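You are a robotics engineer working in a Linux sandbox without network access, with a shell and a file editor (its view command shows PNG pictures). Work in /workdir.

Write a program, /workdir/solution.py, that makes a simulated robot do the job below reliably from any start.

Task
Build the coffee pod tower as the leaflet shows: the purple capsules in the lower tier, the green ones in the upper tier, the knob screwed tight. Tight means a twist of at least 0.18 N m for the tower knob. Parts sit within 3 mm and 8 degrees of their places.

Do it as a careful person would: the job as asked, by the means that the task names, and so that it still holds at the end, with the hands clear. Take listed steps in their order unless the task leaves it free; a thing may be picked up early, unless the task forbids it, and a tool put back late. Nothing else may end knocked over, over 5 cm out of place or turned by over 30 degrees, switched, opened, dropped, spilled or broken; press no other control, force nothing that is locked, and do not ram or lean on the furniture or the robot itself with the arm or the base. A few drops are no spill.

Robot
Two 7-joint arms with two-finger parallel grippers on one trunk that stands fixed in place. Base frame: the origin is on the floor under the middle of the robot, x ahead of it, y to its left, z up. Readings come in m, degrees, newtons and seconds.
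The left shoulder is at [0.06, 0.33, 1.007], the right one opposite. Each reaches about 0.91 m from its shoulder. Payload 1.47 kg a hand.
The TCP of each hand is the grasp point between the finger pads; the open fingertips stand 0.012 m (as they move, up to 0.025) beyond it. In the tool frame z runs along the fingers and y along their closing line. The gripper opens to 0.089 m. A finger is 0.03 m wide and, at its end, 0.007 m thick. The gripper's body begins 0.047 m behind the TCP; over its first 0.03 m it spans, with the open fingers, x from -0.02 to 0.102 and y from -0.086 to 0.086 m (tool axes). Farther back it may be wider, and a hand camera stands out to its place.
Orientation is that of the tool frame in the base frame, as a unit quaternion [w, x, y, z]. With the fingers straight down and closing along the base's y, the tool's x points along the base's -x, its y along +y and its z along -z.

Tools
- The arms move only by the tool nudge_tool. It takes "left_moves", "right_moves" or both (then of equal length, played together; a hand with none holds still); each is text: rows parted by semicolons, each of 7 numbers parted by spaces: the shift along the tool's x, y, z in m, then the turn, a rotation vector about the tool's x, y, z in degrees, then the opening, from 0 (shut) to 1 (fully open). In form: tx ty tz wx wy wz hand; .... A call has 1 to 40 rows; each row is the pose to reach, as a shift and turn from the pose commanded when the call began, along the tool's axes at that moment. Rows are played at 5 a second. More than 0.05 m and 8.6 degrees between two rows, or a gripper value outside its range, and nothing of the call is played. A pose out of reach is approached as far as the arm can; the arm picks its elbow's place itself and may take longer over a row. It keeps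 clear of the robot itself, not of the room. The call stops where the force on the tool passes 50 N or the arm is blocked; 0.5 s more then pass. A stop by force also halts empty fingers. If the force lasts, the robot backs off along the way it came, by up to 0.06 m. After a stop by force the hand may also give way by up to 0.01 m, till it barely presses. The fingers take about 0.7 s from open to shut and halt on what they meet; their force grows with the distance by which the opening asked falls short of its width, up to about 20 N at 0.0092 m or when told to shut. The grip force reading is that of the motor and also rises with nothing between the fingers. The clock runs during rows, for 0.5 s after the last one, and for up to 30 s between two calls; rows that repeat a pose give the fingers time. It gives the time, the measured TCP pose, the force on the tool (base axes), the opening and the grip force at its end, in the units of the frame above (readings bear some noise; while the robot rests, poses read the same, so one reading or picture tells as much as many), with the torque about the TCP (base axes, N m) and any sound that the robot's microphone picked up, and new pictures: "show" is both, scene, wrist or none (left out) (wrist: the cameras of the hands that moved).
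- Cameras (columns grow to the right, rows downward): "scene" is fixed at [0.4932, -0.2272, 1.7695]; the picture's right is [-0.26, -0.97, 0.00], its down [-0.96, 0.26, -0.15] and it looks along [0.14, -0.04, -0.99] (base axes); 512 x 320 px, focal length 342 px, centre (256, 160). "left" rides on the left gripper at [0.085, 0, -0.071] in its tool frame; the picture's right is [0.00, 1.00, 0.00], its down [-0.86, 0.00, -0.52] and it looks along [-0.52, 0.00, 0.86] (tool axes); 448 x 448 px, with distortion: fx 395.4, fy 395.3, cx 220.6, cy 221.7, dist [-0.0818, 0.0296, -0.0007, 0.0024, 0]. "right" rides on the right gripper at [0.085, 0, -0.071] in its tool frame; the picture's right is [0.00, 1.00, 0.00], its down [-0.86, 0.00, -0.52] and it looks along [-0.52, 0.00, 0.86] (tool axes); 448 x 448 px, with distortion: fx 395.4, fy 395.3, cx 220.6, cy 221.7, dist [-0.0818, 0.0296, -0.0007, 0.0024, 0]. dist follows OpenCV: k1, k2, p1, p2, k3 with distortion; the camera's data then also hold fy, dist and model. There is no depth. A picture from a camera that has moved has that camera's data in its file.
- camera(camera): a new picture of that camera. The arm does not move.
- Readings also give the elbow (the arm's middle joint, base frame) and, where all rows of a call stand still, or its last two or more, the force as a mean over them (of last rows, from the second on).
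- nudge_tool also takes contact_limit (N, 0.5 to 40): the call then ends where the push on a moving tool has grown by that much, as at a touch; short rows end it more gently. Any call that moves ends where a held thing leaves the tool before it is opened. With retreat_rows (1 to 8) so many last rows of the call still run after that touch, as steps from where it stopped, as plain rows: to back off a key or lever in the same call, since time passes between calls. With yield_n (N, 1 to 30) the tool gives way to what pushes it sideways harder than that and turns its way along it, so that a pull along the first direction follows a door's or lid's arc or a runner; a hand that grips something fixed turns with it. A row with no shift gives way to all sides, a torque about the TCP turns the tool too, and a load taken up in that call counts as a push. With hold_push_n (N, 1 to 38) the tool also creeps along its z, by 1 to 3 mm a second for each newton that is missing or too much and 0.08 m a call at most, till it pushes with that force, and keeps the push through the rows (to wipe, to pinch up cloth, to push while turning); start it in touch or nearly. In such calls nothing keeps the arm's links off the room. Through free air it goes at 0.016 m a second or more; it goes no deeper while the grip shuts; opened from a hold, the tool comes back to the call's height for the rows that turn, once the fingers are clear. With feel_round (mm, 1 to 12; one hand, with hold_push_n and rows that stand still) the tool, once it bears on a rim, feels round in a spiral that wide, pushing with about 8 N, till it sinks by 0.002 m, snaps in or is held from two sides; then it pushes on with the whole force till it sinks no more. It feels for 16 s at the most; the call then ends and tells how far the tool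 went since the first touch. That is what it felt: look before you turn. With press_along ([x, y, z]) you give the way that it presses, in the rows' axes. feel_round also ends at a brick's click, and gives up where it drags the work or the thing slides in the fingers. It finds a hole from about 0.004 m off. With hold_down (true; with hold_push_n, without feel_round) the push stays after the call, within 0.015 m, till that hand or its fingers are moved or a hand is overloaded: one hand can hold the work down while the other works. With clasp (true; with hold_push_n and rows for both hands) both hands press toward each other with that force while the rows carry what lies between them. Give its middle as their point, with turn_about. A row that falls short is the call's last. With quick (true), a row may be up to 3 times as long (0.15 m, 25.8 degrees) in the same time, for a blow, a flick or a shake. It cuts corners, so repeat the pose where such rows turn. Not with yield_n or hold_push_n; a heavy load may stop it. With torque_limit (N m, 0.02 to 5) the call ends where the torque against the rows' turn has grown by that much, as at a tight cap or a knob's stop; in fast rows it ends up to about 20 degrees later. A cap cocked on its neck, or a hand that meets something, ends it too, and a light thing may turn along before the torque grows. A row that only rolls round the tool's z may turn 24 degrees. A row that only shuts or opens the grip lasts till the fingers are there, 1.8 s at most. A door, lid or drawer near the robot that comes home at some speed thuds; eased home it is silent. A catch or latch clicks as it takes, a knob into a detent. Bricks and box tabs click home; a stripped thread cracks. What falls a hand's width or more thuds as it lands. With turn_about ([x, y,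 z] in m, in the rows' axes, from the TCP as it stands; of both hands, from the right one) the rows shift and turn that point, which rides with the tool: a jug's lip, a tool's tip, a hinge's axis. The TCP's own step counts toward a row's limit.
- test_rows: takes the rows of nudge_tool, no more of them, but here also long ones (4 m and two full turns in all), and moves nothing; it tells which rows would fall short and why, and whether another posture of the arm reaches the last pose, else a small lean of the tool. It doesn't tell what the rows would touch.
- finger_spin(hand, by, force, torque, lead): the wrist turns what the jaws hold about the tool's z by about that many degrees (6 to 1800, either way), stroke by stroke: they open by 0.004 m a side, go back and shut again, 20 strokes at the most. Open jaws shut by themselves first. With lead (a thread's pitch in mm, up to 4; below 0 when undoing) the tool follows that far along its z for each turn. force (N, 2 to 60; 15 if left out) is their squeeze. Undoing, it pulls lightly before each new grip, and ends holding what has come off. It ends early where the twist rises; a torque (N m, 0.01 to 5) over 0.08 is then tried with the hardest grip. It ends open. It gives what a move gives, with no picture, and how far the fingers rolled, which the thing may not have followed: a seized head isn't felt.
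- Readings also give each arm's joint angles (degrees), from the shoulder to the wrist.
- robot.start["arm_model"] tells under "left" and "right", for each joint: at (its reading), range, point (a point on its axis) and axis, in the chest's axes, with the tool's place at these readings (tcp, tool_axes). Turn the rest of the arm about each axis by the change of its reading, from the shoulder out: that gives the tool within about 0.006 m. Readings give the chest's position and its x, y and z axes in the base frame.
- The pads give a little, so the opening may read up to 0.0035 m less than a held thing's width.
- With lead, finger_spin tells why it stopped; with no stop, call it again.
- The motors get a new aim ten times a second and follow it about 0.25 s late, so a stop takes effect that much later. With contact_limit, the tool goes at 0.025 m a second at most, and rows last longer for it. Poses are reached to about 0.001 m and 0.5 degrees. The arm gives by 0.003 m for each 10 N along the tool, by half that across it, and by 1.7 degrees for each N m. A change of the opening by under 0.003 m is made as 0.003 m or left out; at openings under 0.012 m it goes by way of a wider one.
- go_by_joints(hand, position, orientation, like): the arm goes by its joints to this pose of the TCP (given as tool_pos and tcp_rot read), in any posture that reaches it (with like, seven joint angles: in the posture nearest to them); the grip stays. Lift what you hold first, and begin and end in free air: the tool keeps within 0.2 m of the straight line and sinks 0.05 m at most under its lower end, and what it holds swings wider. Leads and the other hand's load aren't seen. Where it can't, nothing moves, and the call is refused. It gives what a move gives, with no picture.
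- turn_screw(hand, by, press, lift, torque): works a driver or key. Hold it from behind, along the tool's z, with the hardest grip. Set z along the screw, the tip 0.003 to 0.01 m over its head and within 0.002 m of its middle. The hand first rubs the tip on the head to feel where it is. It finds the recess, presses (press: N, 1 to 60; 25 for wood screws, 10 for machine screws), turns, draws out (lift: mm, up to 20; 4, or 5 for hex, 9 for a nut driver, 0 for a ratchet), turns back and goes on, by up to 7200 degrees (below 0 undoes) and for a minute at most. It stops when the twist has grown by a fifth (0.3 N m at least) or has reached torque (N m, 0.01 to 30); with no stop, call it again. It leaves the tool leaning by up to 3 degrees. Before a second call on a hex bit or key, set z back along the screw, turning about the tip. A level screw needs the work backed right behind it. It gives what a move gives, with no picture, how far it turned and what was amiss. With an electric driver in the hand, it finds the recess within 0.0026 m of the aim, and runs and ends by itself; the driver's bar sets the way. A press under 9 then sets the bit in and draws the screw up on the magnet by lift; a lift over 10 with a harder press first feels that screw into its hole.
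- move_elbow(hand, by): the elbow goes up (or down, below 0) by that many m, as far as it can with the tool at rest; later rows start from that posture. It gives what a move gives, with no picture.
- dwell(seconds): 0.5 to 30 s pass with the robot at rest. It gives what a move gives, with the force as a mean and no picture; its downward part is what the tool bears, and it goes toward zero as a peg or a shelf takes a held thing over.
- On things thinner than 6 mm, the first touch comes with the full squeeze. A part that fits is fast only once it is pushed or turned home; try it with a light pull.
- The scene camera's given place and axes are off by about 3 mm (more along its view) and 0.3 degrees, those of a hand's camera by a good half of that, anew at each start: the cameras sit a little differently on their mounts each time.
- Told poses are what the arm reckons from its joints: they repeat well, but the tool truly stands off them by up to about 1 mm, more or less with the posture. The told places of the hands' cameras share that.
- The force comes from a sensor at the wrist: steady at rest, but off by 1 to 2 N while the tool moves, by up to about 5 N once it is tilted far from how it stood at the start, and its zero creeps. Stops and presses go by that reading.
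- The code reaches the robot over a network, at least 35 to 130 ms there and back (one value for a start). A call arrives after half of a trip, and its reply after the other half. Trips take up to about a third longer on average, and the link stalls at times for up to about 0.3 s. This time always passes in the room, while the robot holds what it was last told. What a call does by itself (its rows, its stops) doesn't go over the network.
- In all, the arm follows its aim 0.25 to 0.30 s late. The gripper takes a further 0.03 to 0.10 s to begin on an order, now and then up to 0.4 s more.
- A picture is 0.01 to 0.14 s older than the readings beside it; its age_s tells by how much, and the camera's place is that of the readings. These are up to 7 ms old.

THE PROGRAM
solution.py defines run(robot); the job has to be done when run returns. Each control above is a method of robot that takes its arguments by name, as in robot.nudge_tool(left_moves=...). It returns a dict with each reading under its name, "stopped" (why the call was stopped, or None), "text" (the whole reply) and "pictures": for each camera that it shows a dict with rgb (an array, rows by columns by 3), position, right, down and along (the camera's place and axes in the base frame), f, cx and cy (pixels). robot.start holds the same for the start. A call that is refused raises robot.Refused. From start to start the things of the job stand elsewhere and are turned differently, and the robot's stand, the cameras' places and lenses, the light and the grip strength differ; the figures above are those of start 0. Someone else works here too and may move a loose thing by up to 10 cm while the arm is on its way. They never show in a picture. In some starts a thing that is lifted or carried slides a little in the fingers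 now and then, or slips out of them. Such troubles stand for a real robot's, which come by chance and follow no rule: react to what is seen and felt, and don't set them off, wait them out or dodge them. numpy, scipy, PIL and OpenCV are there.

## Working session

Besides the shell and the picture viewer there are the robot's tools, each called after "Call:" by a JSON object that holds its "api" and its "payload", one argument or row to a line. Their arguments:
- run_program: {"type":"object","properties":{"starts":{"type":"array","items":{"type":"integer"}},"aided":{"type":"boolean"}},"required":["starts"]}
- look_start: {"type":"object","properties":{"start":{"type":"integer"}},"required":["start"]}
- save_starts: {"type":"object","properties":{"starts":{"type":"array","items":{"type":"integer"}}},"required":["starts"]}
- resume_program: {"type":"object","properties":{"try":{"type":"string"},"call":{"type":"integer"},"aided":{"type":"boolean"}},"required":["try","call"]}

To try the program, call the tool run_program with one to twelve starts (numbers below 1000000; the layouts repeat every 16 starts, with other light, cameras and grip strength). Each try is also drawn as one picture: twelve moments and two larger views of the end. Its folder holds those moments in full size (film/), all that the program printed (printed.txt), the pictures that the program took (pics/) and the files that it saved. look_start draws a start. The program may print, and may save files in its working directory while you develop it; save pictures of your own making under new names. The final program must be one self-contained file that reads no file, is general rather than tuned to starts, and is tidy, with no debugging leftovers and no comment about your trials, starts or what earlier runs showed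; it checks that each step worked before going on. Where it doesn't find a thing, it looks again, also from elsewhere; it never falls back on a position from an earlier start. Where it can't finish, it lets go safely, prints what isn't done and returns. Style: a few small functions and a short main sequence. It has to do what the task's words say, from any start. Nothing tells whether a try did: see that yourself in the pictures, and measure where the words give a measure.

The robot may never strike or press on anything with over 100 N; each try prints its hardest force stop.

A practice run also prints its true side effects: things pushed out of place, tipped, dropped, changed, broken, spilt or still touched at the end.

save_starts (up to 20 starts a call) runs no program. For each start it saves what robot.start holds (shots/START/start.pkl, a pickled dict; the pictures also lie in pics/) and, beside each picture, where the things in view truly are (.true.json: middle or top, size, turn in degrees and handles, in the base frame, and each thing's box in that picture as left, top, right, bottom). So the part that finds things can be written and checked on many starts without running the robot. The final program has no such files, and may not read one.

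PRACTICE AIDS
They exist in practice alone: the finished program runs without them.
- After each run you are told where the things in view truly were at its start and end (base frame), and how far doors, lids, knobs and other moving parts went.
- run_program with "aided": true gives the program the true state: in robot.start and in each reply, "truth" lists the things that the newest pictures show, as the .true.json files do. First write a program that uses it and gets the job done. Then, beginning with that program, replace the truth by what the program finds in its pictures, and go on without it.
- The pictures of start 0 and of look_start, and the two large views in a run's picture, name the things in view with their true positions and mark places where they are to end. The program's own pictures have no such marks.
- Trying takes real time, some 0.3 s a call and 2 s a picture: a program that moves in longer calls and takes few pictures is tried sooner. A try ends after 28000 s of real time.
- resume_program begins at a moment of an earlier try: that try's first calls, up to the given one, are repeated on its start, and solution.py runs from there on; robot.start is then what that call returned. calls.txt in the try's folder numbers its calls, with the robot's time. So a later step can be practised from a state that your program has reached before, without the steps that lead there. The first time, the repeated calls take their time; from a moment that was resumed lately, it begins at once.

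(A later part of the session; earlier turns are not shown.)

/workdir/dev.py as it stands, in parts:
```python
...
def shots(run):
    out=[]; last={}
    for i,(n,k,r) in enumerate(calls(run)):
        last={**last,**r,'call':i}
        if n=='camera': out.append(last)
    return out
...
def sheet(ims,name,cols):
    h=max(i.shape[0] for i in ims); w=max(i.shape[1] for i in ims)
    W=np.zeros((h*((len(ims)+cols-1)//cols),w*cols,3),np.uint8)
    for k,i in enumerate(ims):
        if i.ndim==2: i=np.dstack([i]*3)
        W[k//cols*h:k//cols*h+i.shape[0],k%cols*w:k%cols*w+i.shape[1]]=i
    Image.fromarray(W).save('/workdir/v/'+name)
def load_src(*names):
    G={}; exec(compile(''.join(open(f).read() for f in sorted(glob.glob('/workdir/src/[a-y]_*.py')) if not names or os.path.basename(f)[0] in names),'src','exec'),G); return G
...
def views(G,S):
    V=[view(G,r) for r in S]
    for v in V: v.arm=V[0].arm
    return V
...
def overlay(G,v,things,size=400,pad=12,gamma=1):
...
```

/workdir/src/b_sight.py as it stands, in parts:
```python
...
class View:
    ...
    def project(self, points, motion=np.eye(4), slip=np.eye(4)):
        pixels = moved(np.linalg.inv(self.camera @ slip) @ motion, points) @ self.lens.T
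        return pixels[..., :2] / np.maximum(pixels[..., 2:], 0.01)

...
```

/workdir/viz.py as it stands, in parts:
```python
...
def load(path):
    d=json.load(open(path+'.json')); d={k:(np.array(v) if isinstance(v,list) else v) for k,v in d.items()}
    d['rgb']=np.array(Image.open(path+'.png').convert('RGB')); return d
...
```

View /workdir/start0/pics/000_scene.png

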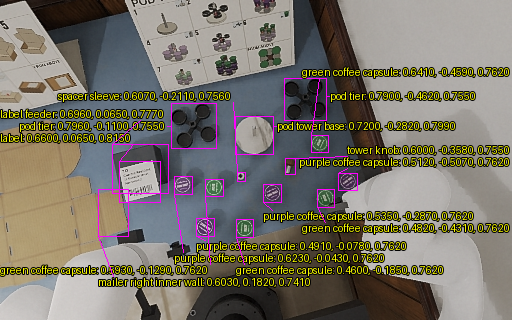

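```bash
cd /workdir && python3 lg.py '013_start*' | cut -c1-330; python3 - <<'E'
from dev import *
S=shots('013_start5')
for t in S[12]['truth']: print(t)
E
```

```text
== 013_start0
  base [ 0.7204 -0.2823  0.74  ] -2.4995670776992074 0.7585736108185087 mount [ 0.6507 -2.5146 -1.6748]
#35 tie L(0,1 0.50) g39/40 H(-2.1,-0.4,1.2 r-3,0 0.51) T(1.4,1.4,0 0.91) p37/43 d92.5 d69.5 d2.6 T(-0.1,0.3,-3 0.58) V(0.2,0.3,0 0.47)
#54 pur L(0,2 0.94) g19/10 H(-1.1,-0.9,0.6 r0,-0 0.82) T(-1.6,-0.3,2 0.57) p16/10 d2.9 T(-0.1,-0.3,1 0.61) V(-0.2,-0.2,0 0.88)
#69 pur L(-0,0 0.90) g45/0 H(-0.1,-0.9,0.1 r0,-0 0.82) T(0.4,-0.5,0 0.60) p-22/0 d2.0 T(-0.3,0.1,0 0.71) V(0.1,-0.0,1 0.87)
#82 pur L(0,1 0.92) g17/0 H(0.3,-0.6,-0.4 r-0,-1 0.85) T(-0.5,-0.4,-1 0.61) p47/0 d2.2 T(0.0,-0.4,0 0.59) V(0.0,0.9,1 0.87)
#98 pur L(1,3 0.95) g93/-10 H(0.5,0.2,0.0 r0,-0 0.83) T(0.1,0.1,-0 0.70) p126/-10 d2.4 T(-0.0,0.0,-0 0.80) V(-0.2,0.0,0 0.85)
#114 spa L(1,0 0.84) g119/0 H(1.7,-0.3,-1.7 r2,1 0.90) T(-0.3,-0.2,0 0.72) p76/-2 d0.3 T(0.1,-0.4,-0 0.72) V(0.5,0.6,-1 0.77)
#128 tie L(2,1 0.53) g-59/40 H(-1.7,-0.8,2.5 r-4,-1 0.51) T(1.2,-0.6,-0 0.67) p-52/44 d41.9 d3.5 d3.4 d2.9 T(1.7,-2.0,3 0.47) V(0.1,-0.2,0 0.51)
#153 gre L(2,1 0.93) g-83/20 H(-1.0,-0.5,1.1 r1,1 0.81) T(-0.2,-0.1,0 0.48) p-80/19 d1.1 T(0.0,-0.7,-0 0.56) V(0.1,-0.2,1 0.84)
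#166 gre L(0,1 0.93) g-93/0 H(0.8,-0.0,0.5 r-1,0 0.77) T(-0.0,1.7,3 0.58) p-97/1 d1.1 T(-0.2,0.2,-0 0.63) V(0.0,0.3,0 0.85)
#180 gre L(-0,0 0.95) g-81/20 H(0.1,-0.7,-0.4 r0,-0 0.85) T(0.1,0.4,-0 0.65) p-17/20 d1.8 T(0.0,-0.2,-0 0.56) V(-2.1,1.4,-0 0.79)
#193 gre L(1,2 0.93) g-19/10 H(-0.6,-0.7,0.9 r0,1 0.83) T(-0.5,-0.1,1 0.48) p-48/10 d2.1 T(-0.3,-0.3,1 0.53) V(-0.3,-0.2,-0 0.82)
#212 kno L(1,0 0.70) g-29/10 p-69/10 L(1,3 0.71) g-70/-30 H(-1.1,0.1,-5.1 r-16,-1 0.38) p-79/76 L(-1,-2 0.00) #247 !the knob is no longer where it was
#270 kno L(2,2 0.25) #277 !the knob is no longer where it was
#301 kno L(2,2 0.24) #308 !the knob is no longer where it was
real time 884.5330317020416
== 013_start2
  base [ 0.5533 -0.2101  0.74  ] 1.2548488242740137 0.7560046774177783 mount [ 0.3756  0.2196 -1.0466]
#32 tie L(-0,-0 0.48) g65/40 H(-0.6,0.5,-0.5 r-2,1 0.47) T(-0.2,0.2,-0 0.88) p80/42 d91.3 d66.4 d17.8 d9.5 d4.3 d1.4 T(-2.7,0.7,3 0.49) V(-0.5,-0.6,2 0.41)
#61 pur L(1,0 0.89) g80/0 H(0.1,-0.2,0.6 r-0,-1 0.85) T(-0.3,0.0,1 0.49) p-10/0 d1.5 T(0.2,0.1,0 0.60) V(-0.0,-0.0,0 0.86)
#79 pur L(0,-1 0.87) g59/0 H(1.5,0.1,-1.2 r4,-0 0.57) T(0.3,0.4,1 0.56) p69/-4 d1.7 T(0.4,0.0,1 0.65) V(0.2,-0.1,1 0.86)
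#95 pur L(1,2 0.92) g25/-20 H(0.4,-0.2,0.0 r-0,1 0.77) T(-0.5,-0.1,-1 0.57) p-1/-20 d1.5 T(-0.7,0.1,0 0.60) V(-0.3,0.4,-0 0.79)
#109 pur L(1,-1 0.86) g6/-10 H(0.8,0.8,-0.7 r2,-0 0.68) T(0.7,-0.7,0 0.68) p59/-12 d1.0 T(-0.5,-0.5,0 0.66) V(-0.4,-0.6,0 0.84)
#123 spa L(0,-0 0.84) g54/0 H(1.6,0.7,-1.0 r1,0 0.85) T(0.5,0.7,-0 0.61) p66/-1 d58.2 d-0.5 T(-0.1,-0.0,0 0.60) V(-0.6,-0.3,0 0.71)
#139 tie L(0,0 0.48) g64/0 H(0.3,0.4,0.6 r1,-1 0.45) T(-0.1,0.2,-0 0.65) p47/-1 d2.1 T(0.1,0.0,-0 0.49) V(-0.4,-0.5,-0 0.38)
#152 gre L(1,0 0.91) g26/0 H(-1.2,0.1,1.0 r-1,1 0.80) T(-0.7,-0.1,0 0.60) p25/1 d1.6 T(0.0,-0.1,-1 0.53) V(-1.1,-1.1,-0 0.82)
#165 gre L(-1,-0 0.89) g-13/0 H(-0.3,0.3,0.6 r0,0 0.85) T(-1.4,-0.2,-1 0.53) p-14/0 d0.7 T(0.6,0.8,0 0.46) V(1.5,-0.3,0 0.88)
#179 gre L(0,-1 0.88) g-7/0 H(0.0,0.9,1.1 r0,2 0.67) T(1.4,-0.7,-0 0.54) p62/0 d1.3 T(0.2,-0.9,-0 0.52) V(0.1,1.1,-1 0.83)
#196 gre L(1,-1 0.91) g-16/-20 H(-0.1,-0.1,0.2 r-0,1 0.74) T(-1.4,1.4,1 0.51) p-34/-20 d0.5 T(-0.1,0.7,-0 0.56) V(-0.1,0.1,0 0.73)
#210 kno L(1,-4 0.74) #216 !the hand has no room to take the knob
#239 kno L(1,-4 0.74) #243 !the hand has no room to take the knob
#266 kno L(1,-4 0.72) #270 !the hand has no room to take the knob
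real time 754.4713201522827
== 013_start5
  base [ 0.5419 -0.2034  0.74  ] 75.9972514407335 0.7323873070324619 mount [ 0.8431 -0.7903 -0.0605]
#32 tie L(-1,0 0.47) g-86/40 H(-0.6,0.2,-3.4 r-1,1 0.60) T(0.2,0.5,0 0.83) p-114/41 d87.0 d-0.1 T(-0.2,-0.6,0 0.45) V(1.2,0.3,-0 0.41)
#56 pur L(1,0 0.89) g-122/0 H(0.4,-0.1,-0.1 r-0,-1 0.74) T(-0.2,-0.1,-1 0.51) p-134/0 d1.1 T(-0.1,0.0,0 0.63) V(-0.1,-0.0,-0 0.85)
#71 pur L(1,0 0.87) g42/-10 H(0.8,-0.3,0.6 r1,2 0.63) T(0.2,-0.3,0 0.57) p132/-11 d1.5 T(-0.0,0.0,0 0.68) V(0.1,-0.1,-0 0.87)
#90 pur L(1,1 0.89) g-138/40 H(1.4,0.5,1.1 r-2,1 0.81) T(-0.1,-0.0,-0 0.76) p54/42 d2.3 T(-0.1,0.1,-0 0.74) V(0.5,0.5,0 0.90)
#117 pur L(1,-1 0.85) g64/0 H(-0.9,-0.2,0.6 r0,1 0.80) T(0.2,0.3,-0 0.65) p114/0 d1.6 T(0.3,-0.2,-0 0.67) V(-0.1,-0.0,-0 0.83)
#136 spa L(0,0 0.87) g-21/-20 H(2.7,0.4,0.5 r1,-1 0.80) T(-0.5,0.3,-0 0.71) p-13/-21 d60.3 d1.2 T(-0.6,-0.3,-0 0.71) V(0.1,0.4,1 0.78)
#155 tie L(-1,-0 0.66) g-34/0 p4/0 L(-1,1 0.37) g53/0 H(-0.2,-0.1,-0.7 r3,-0 0.46) T(0.4,-0.5,-0 0.60) p65/-3 d20.6 d1.2 T(0.4,-0.1,-0 0.50) V(-0.0,-0.3,-0 0.39)
#186 gre L(-1,0 0.89) g71/-10 H(0.5,-0.6,0.1 r2,1 0.61) T(0.1,-0.4,-0 0.59) p93/-12 d0.5 T(0.2,-0.3,0 0.55) V(0.6,-1.4,0 0.76)
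#199 gre L(1,0 0.90) g63/-20 H(-0.1,0.5,0.2 r-0,-1 0.72) T(-0.3,-0.9,-1 0.51) p55/-20 d0.6 T(0.2,1.4,1 0.65) V(0.0,0.0,-0 0.83)
#213 gre L(0,-0 0.86) g17/0 H(-1.4,0.6,0.9 r-0,2 0.76) T(-0.3,0.3,-0 0.56) p-36/0 d1.7 T(0.2,0.6,-1 0.60) V(-0.4,0.2,0 0.78)
#226 gre L(1,-1 0.90) g-34/-20 H(1.7,0.7,0.1 r-0,1 0.74) T(-0.7,-1.2,0 0.62) p34/-20 d1.1 T(-0.0,0.2,-0 0.60) V(-0.3,-0.0,0 0.74)
#239 kno L(0,-1 0.86) g2/-30 H(-0.6,0.3,-4.9 r6,-0 0.46) p-39/54 L(-1,2 0.43) g-38/0 H(0.4,0.2,1.1 r-1,1 0.51) T(0.2,0.8,-0 0.64) p-36/1 d0.4 S720.0 S510.0 S150.0 S690.0 S0.0 S0.0 #288 !the knob does not get tight
#312 kno #312 !neither hand can take the knob
#333 kno #333 !no knob is to be seen
real time 1327.1456937789917
== 013_start6
  base [ 0.7204 -0.1881  0.74  ] -1.598037107859195 0.7785895645861829 mount [ 0.3658 -0.2646 -0.0734]
#37 tie L(-1,-0 0.44) g16/30 H(-2.0,0.1,5.9 r-5,1 0.40) T(-0.1,-0.1,-0 0.77) p87/35 d97.5 d86.4 d78.1 d76.0 d6.7 d5.9 #64 !the tier does not go into its place
real time 215.7371506690979
== 013_start7
  base [ 0.6287 -0.2946  0.74  ] -1.9136151673719408 0.7330783681648662 mount [-0.897  -0.4369 -2.9535]
#34 tie L(-0,-0 0.44) g23/40 H(0.4,-0.4,-0.9 r2,1 0.47) T(-0.0,-0.1,0 0.81) p16/38 d89.1 d1.4 T(0.1,0.6,-0 0.48) V(-1.4,0.4,-1 0.42)
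#51 pur L(1,-0 0.89) g41/-20 H(1.2,0.2,-0.1 r-1,3 0.73) T(-0.1,0.1,1 0.52) p74/-19 d13.0 d0.8 T(-0.6,-0.5,3 0.57) V(-0.3,-0.4,0 0.79)
#67 pur L(-1,-0 0.86) g28/0 H(0.5,-1.1,0.4 r-2,1 0.78) T(0.2,0.0,0 0.54) p-20/2 d1.6 T(1.0,0.0,0 0.54) V(0.5,-0.2,0 0.82)
#80 pur L(1,2 0.87) g-32/-10 #86 !the fingers missed the purple capsule
#113 pur L(1,2 0.86) g-24/0 H(0.6,-0.2,0.2 r0,1 0.82) T(-0.7,-1.0,-1 0.57) p58/0 d1.7 T(0.2,-0.1,-0 0.51) V(0.7,1.8,-1 0.80)
#132 pur L(-1,-1 0.87) g43/-10 H(1.0,0.1,0.7 r-0,-2 0.82) T(0.4,1.4,1 0.62) p132/-10 d1.2 T(-0.1,0.4,0 0.70) V(-0.0,-0.0,1 0.79)
#146 spa L(0,-1 0.74) g104/0 H(3.3,0.5,-1.9 r2,-1 0.83) T(-0.1,-0.6,0 0.55) p111/-2 d59.0 d0.2 T(0.0,1.3,2 0.57) V(0.2,0.2,-2 0.70)
#162 tie L(-1,1 0.36) g65/0 #170 !stopped in row 8 (right hand): the held thing left the tool; th
#195 tie L(-0,0 0.43) g67/0 H(0.5,0.4,-0.3 r1,-0 0.38) T(0.4,-0.2,0 0.48) p63/-1 d28.1 d1.1 T(-2.5,2.6,1 0.38) V(-1.3,1.2,0 0.43)
#217 gre L(1,-1 0.83) g63/0 H(0.2,-0.2,1.3 r0,-1 0.78) T(-0.2,0.5,1 0.40) p66/0 d1.2 T(-0.7,-0.3,-1 0.43) V(0.1,0.4,0 0.76)
#231 gre L(1,1 0.85) g-3/0 H(-0.1,-0.4,1.4 r0,-0 0.85) T(0.2,1.7,-0 0.52) p-15/0 d1.0 T(-0.1,0.3,0 0.58) V(0.6,-0.1,-0 0.85)
#245 gre L(1,-1 0.79) g84/-20 H(1.5,0.1,-0.2 r-2,-0 0.75) T(0.1,-0.3,0 0.50) p74/-18 d0.0 T(0.5,-0.4,2 0.45) V(-0.4,1.9,-1 0.77)
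#262 gre L(-1,-1 0.83) g-29/0 H(-0.3,-1.1,0.2 r-0,0 0.69) T(-0.2,0.5,0 0.47) p-33/0 d1.2 T(-1.1,0.0,1 0.47) V(-1.4,0.7,-0 0.78)
#277 kno L(1,2 0.69) g79/-30 p57/-30 L(1,0 0.57) g-42/60 H(-3.0,0.1,3.8 r6,1 0.39) p-20/-36 L(-7,2 0.44) g-17/0 H(-0.5,-1.0,2.8 r-1,-0 0.48) T(-1.0,0.6,-1 0.50) p-13/1 d1.0 S720.0 S720.0 S720.0 S541.0T T(0.3,-0.2,0 0.14) #339 !the tower is no longer where it was
#365 kno #365 !no knob is to be seen
#389 kno #389 !no knob is to be seen
real time 1576.8593356609344
== 013_start9
  base [ 0.6445 -0.1835  0.74  ] -0.24072851682629873 0.7613796125007325 mount [-0.3045 -1.2936 -3.3466]
#36 tie L(-1,-0 0.42) g83/40 H(-1.0,-0.6,1.4 r-2,0 0.50) T(-0.1,-0.2,0 0.90) p39/42 d92.1 d3.5 d2.2 T(-2.7,0.9,-3 0.56) V(-0.6,-0.8,-0 0.44)
#55 pur L(-1,0 0.88) g33/0 H(0.9,0.0,-0.3 r0,0 0.81) T(0.3,-0.3,2 0.56) p38/0 d1.7 T(0.1,0.3,-0 0.66) V(-0.2,-0.1,0 0.87)
#69 pur L(-2,1 0.90) g-12/20 H(0.4,-0.7,0.0 r0,1 0.86) T(0.1,0.4,-0 0.68) p-53/20 d1.8 T(0.1,-0.1,0 0.70) V(0.3,-0.2,-0 0.91)
#85 pur L(-0,1 0.91) g-125/0 H(-1.3,0.1,1.2 r0,-1 0.87) T(-0.1,0.3,-0 0.57) p-121/0 d1.6 T(-0.2,0.2,-0 0.69) V(0.2,0.3,0 0.84)
#98 pur L(0,-0 0.90) g-107/-10 H(-0.0,-0.7,-0.3 r-0,1 0.62) T(-0.5,-0.1,0 0.60) p-53/-10 d1.8 T(-0.4,0.2,-0 0.67) V(-0.4,0.3,-0 0.85)
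#111 spa L(-0,-0 0.73) g-54/0 H(1.9,-0.6,-0.9 r0,-1 0.88) T(0.3,-0.1,-0 0.69) p-51/0 d0.8 T(-0.2,-0.5,0 0.71) V(0.3,-0.4,0 0.75)
#125 tie L(-1,-0 0.40) g-51/20 H(-1.7,-0.4,1.9 r-1,-1 0.42) T(0.6,0.4,0 0.65) p-41/21 d2.9 T(0.5,-1.0,0 0.56) V(-0.3,-0.8,1 0.44)
#139 gre L(-0,-0 0.88) g40/10 H(0.0,-0.9,1.3 r0,0 0.83) T(-0.0,1.4,-0 0.48) p-21/10 d1.4 T(0.6,-0.8,0 0.56) V(0.3,-0.2,-0 0.82)
#159 gre L(-1,1 0.88) g60/-10 H(0.5,-0.2,-0.1 r1,0 0.84) T(0.1,-0.6,-0 0.53) p58/-11 d0.2 T(-0.6,0.7,1 0.65) V(-0.0,0.0,0 0.82)
#172 gre L(-0,-0 0.87) g-17/0 H(0.5,-0.7,0.6 r-1,1 0.62) T(-1.0,-0.2,-2 0.55) p-22/1 d1.3 T(0.4,0.1,0 0.59) V(-2.3,0.5,-1 0.80)
#185 gre L(0,-1 0.87) g20/0 H(-0.4,-0.8,0.2 r1,-1 0.69) T(-0.0,-0.2,-0 0.60) p39/-1 d1.1 T(0.1,-0.6,-0 0.60) V(-0.3,-0.4,0 0.81)
#198 kno L(1,-1 0.43) g81/-30 H(-1.9,-0.2,-7.9 r-4,1 0.42) p58/64 L(0,-0 0.45) g61/0 H(-2.7,-0.4,1.3 r-0,1 0.51) T(-0.1,-0.3,-0 0.61) p56/0 d3.2 d0.8 S720.0 S720.0 S720.0 S416.0T T(-0.1,0.5,-1 0.17) #248 !the tower is no longer where it was
#273 kno #273 !no knob is to be seen
#293 kno #293 !no knob is to be seen
real time 1184.6455342769623
{'name': 'pod tower base', 'centre': [0.542, -0.203, 0.799], 'size': [0.116, 0.116, 0.117], 'yaw': -103.0, 'tilt': 0, 'foot_top_z': [0.74, 0.857]}
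{'name': 'pod tier', 'centre': [0.593, -0.007, 0.755], 'size': [0.121, 0.121, 0.03], 'yaw': -117.0, 'tilt': 0, 'foot_top_z': [0.74, 0.77]}
{'name': 'purple coffee capsule', 'centre': [0.351, 0.033, 0.762], 'size': [0.05, 0.05, 0.045], 'yaw': -90.0, 'tilt': 0, 'foot_top_z': [0.74, 0.785]}
{'name': 'purple coffee capsule', 'centre': [0.4, -0.38, 0.762], 'size': [0.05, 0.05, 0.045], 'yaw': 99.0, 'tilt': 0, 'foot_top_z': [0.74, 0.785]}
{'name': 'purple coffee capsule', 'centre': [0.35, -0.093, 0.762], 'size': [0.05, 0.05, 0.045], 'yaw': 87.0, 'tilt': 0, 'foot_top_z': [0.74, 0.785]}
{'name': 'purple coffee capsule', 'centre': [0.321, -0.405, 0.762], 'size': [0.05, 0.05, 0.045], 'yaw': 96.0, 'tilt': 0, 'foot_top_z': [0.74, 0.785]}
{'name': 'pod tier', 'centre': [0.542, -0.203, 0.769], 'size': [0.121, 0.121, 0.03], 'yaw': 77.0, 'tilt': 0, 'foot_top_z': [0.754, 0.784]}
{'name': 'green coffee capsule', 'centre': [0.433, -0.056, 0.762], 'size': [0.05, 0.05, 0.045], 'yaw': 18.0, 'tilt': 0, 'foot_top_z': [0.74, 0.785]}
{'name': 'green coffee capsule', 'centre': [0.368, 0.133, 0.762], 'size': [0.05, 0.05, 0.045], 'yaw': 73.0, 'tilt': 0, 'foot_top_z': [0.74, 0.785]}
{'name': 'green coffee capsule', 'centre': [0.374, -0.257, 0.762], 'size': [0.05, 0.05, 0.045], 'yaw': 90.0, 'tilt': 0, 'foot_top_z': [0.74, 0.785]}
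{'name': 'green coffee capsule', 'centre': [0.379, -0.178, 0.762], 'size': [0.05, 0.05, 0.045], 'yaw': 117.0, 'tilt': 0, 'foot_top_z': [0.74, 0.785]}
{'name': 'spacer sleeve', 'centre': [0.319, -0.244, 0.756], 'size': [0.022, 0.022, 0.032], 'yaw': -113.0, 'tilt': 0, 'foot_top_z': [0.74, 0.772]}
{'name': 'tower knob', 'centre': [0.654, -0.197, 0.755], 'size': [0.03, 0.03, 0.043], 'yaw': 144.0, 'tilt': 90, 'foot_top_z': [0.74, 0.77]}
{'name': 'pod tower leaflet', 'centre': [0.826, -0.078, 0.873], 'size': [0.42, 0.193, 0.265], 'yaw': -90.0, 'tilt': 0, 'foot_top_z': [0.74, 1.005]}
{'name': 'mailer right inner wall', 'centre': [0.453, 0.282, 0.741], 'handles': [[0.453, 0.256, 0.741]], 'moves': 'turns', 'axis': [-1.0, 0.0, 0.0], 'pivot': [0.453, 0.316, 0.741], 'now': 0.0, 'shut_open': [90.0, 0.0]}
{'name': 'label', 'centre': [0.51, 0.165, 0.815], 'size': [0.095, 0.095, 0.0], 'yaw': -90.0, 'tilt': 0, 'foot_top_z': [0.814, 0.816]}
```

```bash
cd /workdir && cat > t.py <<'E'
from dev import *
G=load_src(); G['log']=lambda *a:None
ims=[]
for run,idx in (('013_start5',(10,11,12)),('013_start6',(10,11)),('013_start0',(10,11,12)),('013_start2',(11,))):
    S=shots(run)
    for i in idx:
        ims.append((255*(S[i]['pictures']['right']['rgb']/255.)**0.55).astype(np.uint8)); print(run,S[i]['call'])
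sheet(ims,'a.png',3)
E
python3 t.py
```

```text
013_start5 41
013_start5 48
013_start5 56
013_start6 40
013_start6 46
013_start0 37
013_start0 44
013_start0 54
013_start2 42
```

View /workdir/v/a.png

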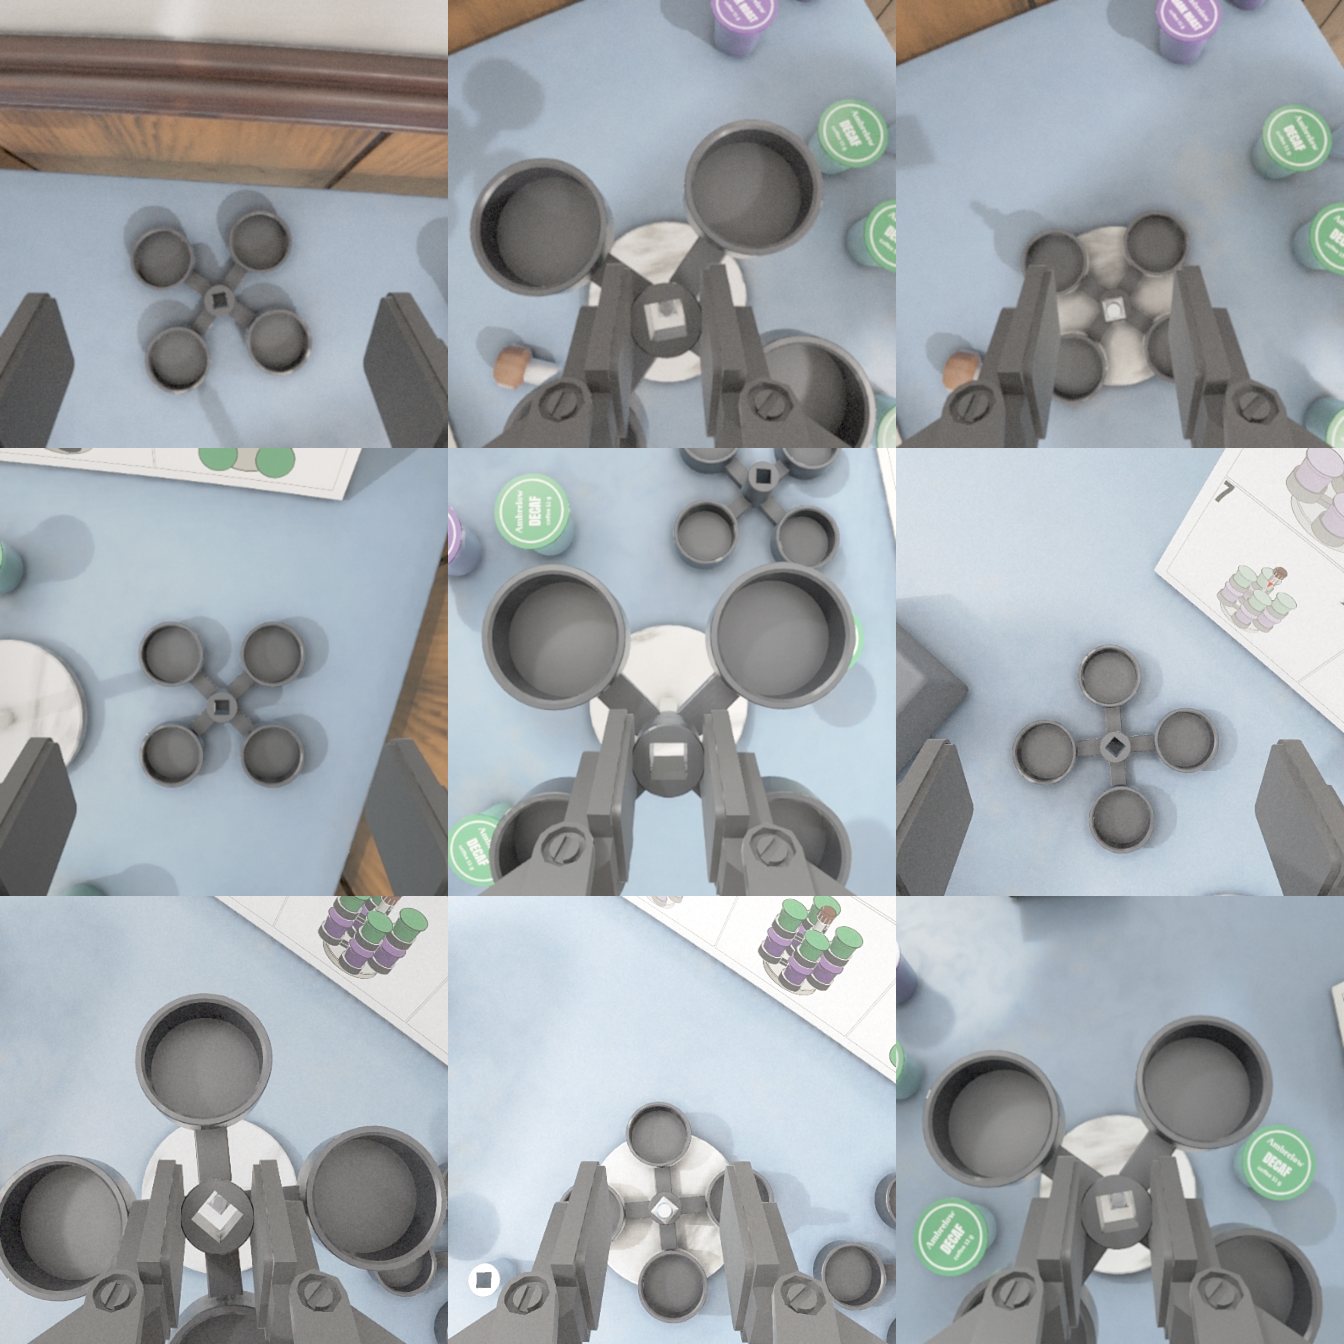

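```bash
cd /workdir && cat > lib2.py <<'E'
from dev import *
import pickle,os,re
def calib(G,run):
    """views of a full run with the calibrated mount"""
    S=shots(run); V=views(G,S)
    f=f'/workdir/v/{run}.mount.pkl'
    if os.path.exists(f): V[0].arm.mount,base=pickle.load(open(f,'rb'))
    else:
        Thing,fit,BASE,frame,UP=(G[k] for k in('Thing','fit','BASE','frame','UP'))
        W=V[:10]
        b=Thing(BASE,G['candidates'](W[:6],BASE)[0][1]); ms=(0.002,0.002,0.002,0.2,0.2,0.2)
        b=fit(W[:6],[b],(0.01,0.01,0,0,0,0),mount_spread=ms)[0]
        b=fit(W,[b],(0.01,0.01,0,0,0,0),mount_spread=ms)[0]
        b=max([fit(W[6:],[Thing(BASE,b.pose@frame(turn=UP*a))],(0.001,0.001,0,0,0,10),reaches=(3,3,2,2))[0] for a in range(0,90,15)],key=lambda t:t.support)
        base=fit(W,[b],(0.01,0.01,0,0,0,5),reaches=(3,3,2,2),mount_spread=ms)[0].pose
        pickle.dump((V[0].arm.mount,base),open(f,'wb'))
    return S,V,base
def true_things(G,r,name):
    return [t for t in r['truth'] if name in t['name']]
R13=[f'013_start{s}' for s in (0,2,5,6,7,9)]
E
cat > t.py <<'E'
from lib2 import *
G=load_src(); G['log']=lambda *a:None
Thing,fit,TIER,frame,UP=(G[k] for k in('Thing','fit','TIER','frame','UP'))
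ims=[]
for run in R13:
    S,V,base=calib(G,run)
    for i in (10,11):
        for t in S[i]['truth']:
            if t['name']=='pod tier': print(run,i,t['centre'],t['yaw'],t['tilt'],V[i].tool[:3,3])
        t=min(true_things(G,S[i],'tier'),key=lambda t:np.linalg.norm(t['centre']-V[i].tool[:3,3]))
        th=Thing(TIER,frame(np.array(t['centre'])-0.015*UP,UP*t['yaw']))
        th2=fit([V[i]],[th],(0.003,0.003,0.003*(i==11),0,0,4))[0]
        print('   ',(th2.pose-th.pose)[:3,3]*1000,th2.support)
        ims.append(overlay(G,V[i],[th2],gamma=0.6))
sheet(ims,'a.png',4)
E
OMP_NUM_THREADS=1 python3 t.py
```

```text
013_start0 10 [0.796, -0.11, 0.755] 0.0 0 [ 0.7892 -0.1167  0.9414]
013_start0 10 [0.79, -0.462, 0.755] -99.0 0 [ 0.7892 -0.1167  0.9414]
    [0.8334 0.5395 0.    ] 0.5083406706945449
013_start0 11 [0.72, -0.281, 0.917] -3.0 0 [ 0.7125 -0.2872  0.9403]
013_start0 11 [0.79, -0.462, 0.755] -99.0 0 [ 0.7125 -0.2872  0.9403]
    [ 0.3414  0.4585 -1.4459] 0.39464214987757046
013_start2 10 [0.535, -0.052, 0.755] 76.0 0 [ 0.5306 -0.0612  0.9405]
013_start2 10 [0.617, -0.4, 0.755] -156.0 0 [ 0.5306 -0.0612  0.9405]
    [-0.1684 -0.4418  0.    ] 0.4779119257268339
013_start2 11 [0.552, -0.21, 0.915] 91.0 0 [ 0.5504 -0.2201  0.9398]
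013_start2 11 [0.617, -0.4, 0.755] -156.0 0 [ 0.5504 -0.2201  0.9398]
    [-0.0339  0.6668 -2.406 ] 0.45338609738789043
013_start5 10 [0.593, -0.007, 0.755] -117.0 0 [ 0.5995 -0.3687  0.9403]
013_start5 10 [0.601, -0.379, 0.755] 104.0 0 [ 0.5995 -0.3687  0.9403]
    [-1.1838  0.6441  0.    ] 0.471755211779681
013_start5 11 [0.593, -0.007, 0.755] -117.0 0 [ 0.5452 -0.1941  0.9388]
013_start5 11 [0.541, -0.204, 0.915] 77.0 0 [ 0.5452 -0.1941  0.9388]
    [ 1.2262  0.9872 -1.5322] 0.37482644121533476
013_start6 10 [0.792, -0.03, 0.755] -94.0 0 [ 0.7699 -0.342   0.9394]
013_start6 10 [0.777, -0.341, 0.755] -73.0 0 [ 0.7699 -0.342   0.9394]
    [-1.2046  0.59    0.    ] 0.4383777095350577
013_start6 11 [0.792, -0.03, 0.755] -94.0 0 [ 0.7205 -0.1951  0.9393]
013_start6 11 [0.721, -0.185, 0.914] -1.0 0 [ 0.7205 -0.1951  0.9393]
    [-0.3068 -0.9925 -4.4319] 0.5015688131332274
013_start7 10 [0.616, -0.09, 0.755] -85.0 0 [ 0.6251 -0.44    0.9392]
013_start7 10 [0.634, -0.437, 0.755] -86.0 0 [ 0.6251 -0.44    0.9392]
    [-0.3168  0.7147 -0.    ] 0.4338406095280252
013_start7 11 [0.616, -0.09, 0.755] -85.0 0 [ 0.618  -0.297   0.9396]
013_start7 11 [0.627, -0.294, 0.915] -92.0 0 [ 0.618  -0.297   0.9396]
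    [-0.3519 -0.7224  1.3926] 0.34273167754990436
013_start9 10 [0.68, -0.017, 0.755] 44.0 0 [ 0.6802 -0.0257  0.9398]
013_start9 10 [0.736, -0.367, 0.755] -102.0 0 [ 0.6802 -0.0257  0.9398]
    [ 0.687  -0.5618  0.    ] 0.41793773690315994
013_start9 11 [0.644, -0.182, 0.916] 0.0 0 [ 0.6367 -0.1895  0.9397]
013_start9 11 [0.736, -0.367, 0.755] -102.0 0 [ 0.6367 -0.1895  0.9397]
    [-0.1183  0.2696 -2.8947] 0.46645994900815024
```

View /workdir/v/a.png

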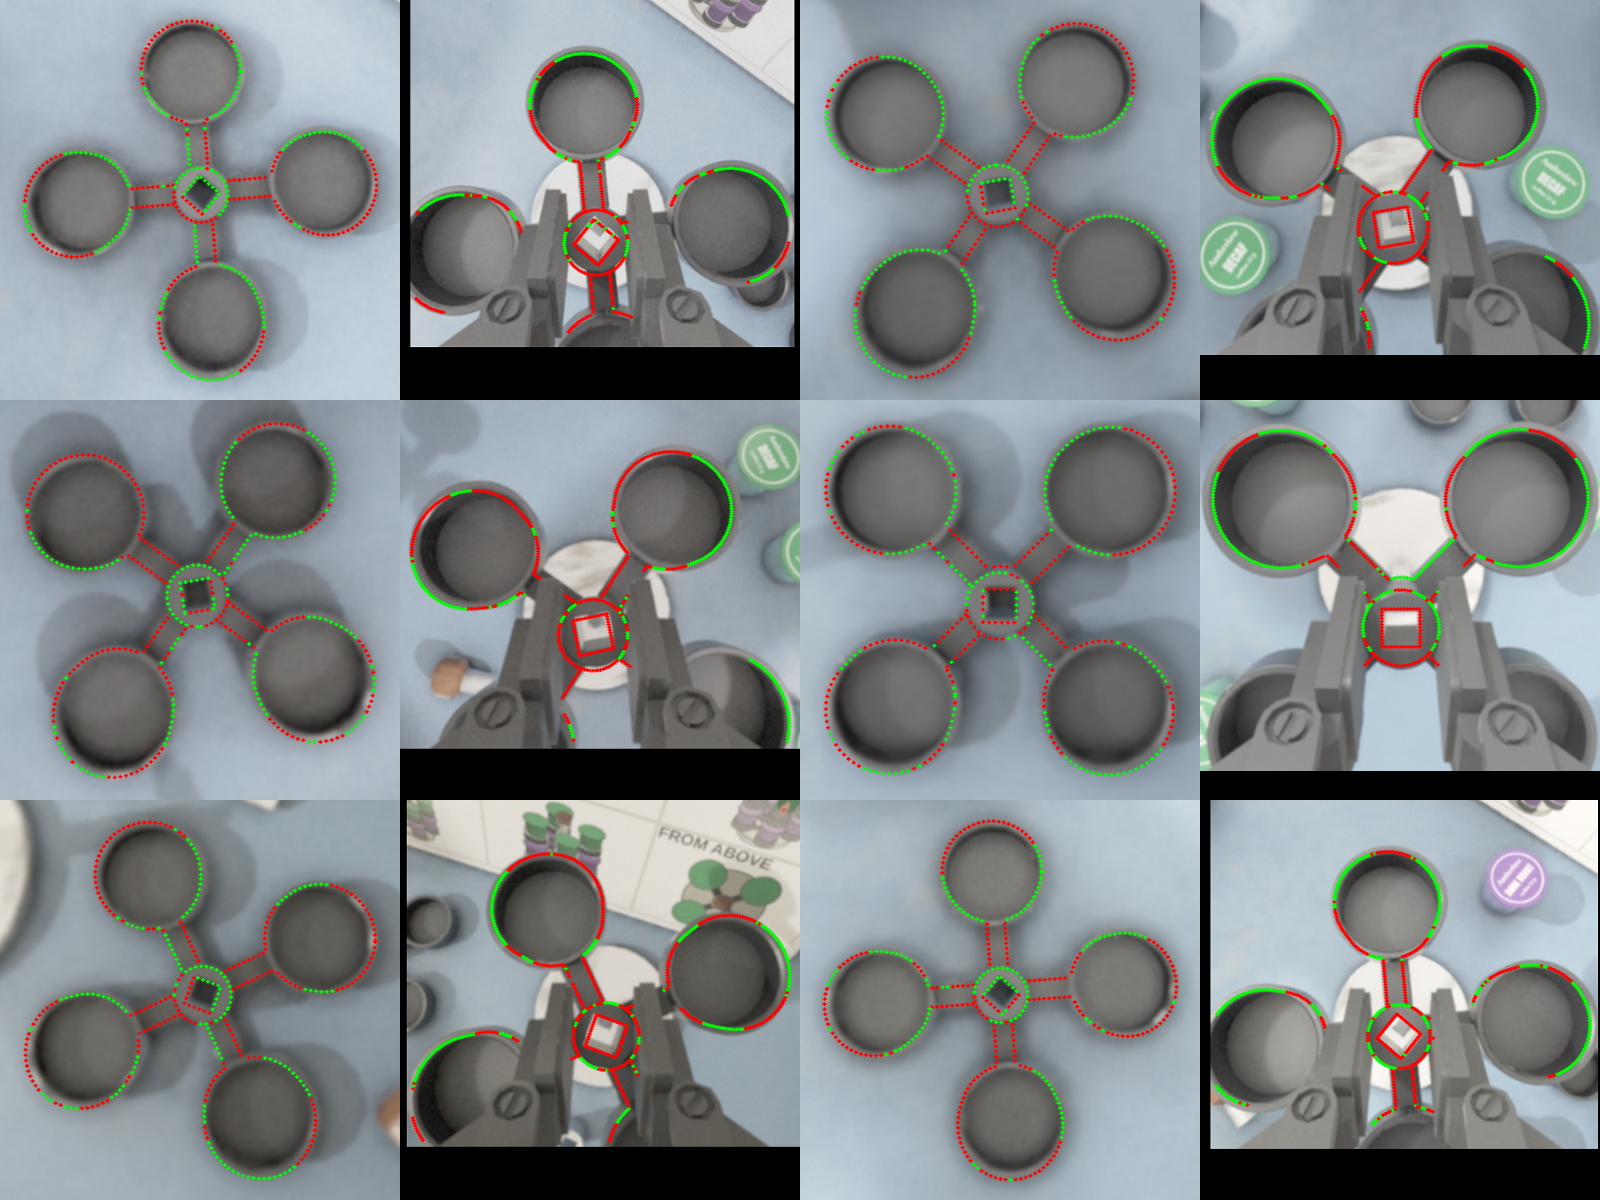

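```bash
cd /workdir && cat > t.py <<'E'
from lib2 import *
G=load_src(); G['log']=lambda *a:None
Thing,fit,TIER,frame,UP,lathe,box,Kind=(G[k] for k in('Thing','fit','TIER','frame','UP','lathe','box','Kind'))
data=[]
for run in R13:
    S,V,base=calib(G,run)
    T=S[-1]['truth']; b=[t for t in T if 'base' in t['name']]
    if b: print(run,[ (round(1000*np.linalg.norm(np.array(t['centre'][:2])-b[0]['centre'][:2]),1),t['centre'][2]) for t in T if 'capsule' in t['name'] and t['centre'][2]>0.77])
    for i in range(len(S)):
        for t in true_things(G,S[i],'tier'):
            d=np.linalg.norm(t['centre']-V[i].tool[:3,3])
            if (t['centre'][2]<0.756 and d<0.19) or (t['centre'][2]>0.9): data.append((V[i],frame(np.array(t['centre'])-0.015*UP,UP*t['yaw']),t['centre'][2]>0.9))
print(len(data),sum(d[2] for d in data))
def kind(p):
    R,H,D,Ri,aw,ah,hw,hr=p; cups=D*np.array([(1, 1), (-1, 1), (-1, -1), (1, -1)]) / np.sqrt(2)
    return Kind('t',[*[box("dark", (-40, 40), (-aw, aw), (0, ah), turn) for turn in (45, 135)],
      *[lathe("dark", (R, 0), (R, H), at=cup) for cup in cups],*[lathe("hole", (Ri, H), at=cup) for cup in cups],
      lathe("dark", (hr, 0), (hr, 30)), lathe("face", (hr, 30)), lathe("face", (hw, 30), sides=4)],'grey',[],0)
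p=np.array([23.5,16,54,21,5,6,5.5,11.])
for it in range(4):
    K=kind(p)
    poses=[fit([v],[Thing(K,P)],(0.001,0.001,0.001*h,1*h,1*h,2),reaches=(7,4,3))[0] for v,P,h in data]
    print(p,np.round([t.support for t in poses],2)); print('  dz',np.round([(t.pose-P)[2,3]*1000 for t,(v,P,h) in zip(poses,data) if h],1))
    def score(q):
        K=kind(q); s=0
        for (v,_,_),t in zip(data,poses):
            P,N,St=G['outline'](v,Thing(K,t.pose).solids); o,w=G['find_edges'](v,v.project(P),N,St,4); s+=(w*np.exp(-(o/1.5)**2)).mean()
        return s/len(data)
    for j in range(len(p)):
        c=[p[j]+d*(2 if j in(1,5) else 1) for d in (-1,-.5,-.25,0,.25,.5,1)]
        s=[score(np.r_[p[:j],x,p[j+1:]]) for x in c]; p[j]=c[int(np.argmax(s))]
print(p)
K=kind(p); sheet([overlay(G,v,[Thing(K,t.pose)],gamma=0.6) for (v,_,_),t in list(zip(data,poses))[:12]],'a.png',4)
E
OMP_NUM_THREADS=1 python3 t.py
```

```text
013_start0 [(np.float64(54.5), 0.779), (np.float64(53.9), 0.779), (np.float64(52.4), 0.779), (np.float64(53.1), 0.779), (np.float64(52.5), 0.841), (np.float64(50.2), 0.841), (np.float64(53.8), 0.841), (np.float64(53.8), 0.841)]
013_start2 [(np.float64(51.9), 0.779), (np.float64(53.6), 0.779), (np.float64(53.8), 0.779), (np.float64(53.3), 0.779), (np.float64(53.4), 0.841), (np.float64(52.5), 0.841), (np.float64(53.3), 0.841), (np.float64(52.6), 0.841)]
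013_start5 [(np.float64(52.3), 0.779), (np.float64(52.3), 0.779), (np.float64(52.3), 0.779), (np.float64(51.7), 0.779), (np.float64(46.7), 0.847), (np.float64(46.7), 0.847), (np.float64(51.6), 0.841), (np.float64(49.5), 0.849)]
013_start6 []
013_start7 [(np.float64(53.2), 0.779), (np.float64(53.2), 0.779), (np.float64(53.5), 0.779), (np.float64(53.2), 0.779), (np.float64(51.9), 0.841), (np.float64(51.9), 0.841), (np.float64(52.2), 0.841), (np.float64(52.9), 0.841)]
013_start9 [(np.float64(53.2), 0.779), (np.float64(53.2), 0.779), (np.float64(53.2), 0.779), (np.float64(52.9), 0.779), (np.float64(52.5), 0.841), (np.float64(53.2), 0.841), (np.float64(53.2), 0.841), (np.float64(51.9), 0.841)]
23 11
[23.5 16.  54.  21.   5.   6.   5.5 11. ] [0.43 0.4  0.47 0.44 0.45 0.47 0.45 0.45 0.4  0.55 0.43 0.37 0.42 0.48 0.36 0.42 0.41 0.41 0.34 0.42 0.46 0.42 0.55]
  dz [ 0.3 -0.5 -0.4 -0.5 -0.6  0.3 -0.3 -0.   0.2 -0.2 -1.4]
[23.5 16.  53.  21.   6.   6.5  4.5 11. ] [0.59 0.56 0.58 0.57 0.63 0.59 0.69 0.55 0.55 0.51 0.56 0.59 0.61 0.57 0.51 0.54 0.57 0.62 0.54 0.55 0.58 0.56 0.66]
  dz [-0.6 -0.3  0.6  0.9 -0.1 -0.3  0.8  0.1  0.1 -0.4  0.5]
[23.75 16.   52.75 21.    5.75  6.5   3.5  10.75] [0.64 0.58 0.62 0.73 0.69 0.62 0.72 0.61 0.59 0.6  0.6  0.64 0.65 0.61 0.54 0.61 0.61 0.65 0.57 0.6  0.66 0.61 0.68]
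  dz [-0.1  1.7  0.2  1.3 -0.1  0.2  0.8  0.8  0.3 -0.2  1. ]
[24.   16.   52.75 21.    6.    5.5   2.5  10.75] [0.67 0.6  0.64 0.71 0.73 0.76 0.72 0.53 0.59 0.65 0.62 0.66 0.65 0.7  0.54 0.66 0.62 0.65 0.61 0.64 0.72 0.63 0.76]
  dz [ 0.6  0.5  1.1  1.1 -0.1  0.2  0.6  0.5  0.3 -0.2  0.3]
[24.   16.   52.75 21.    6.    5.5   1.5  10.75]
```

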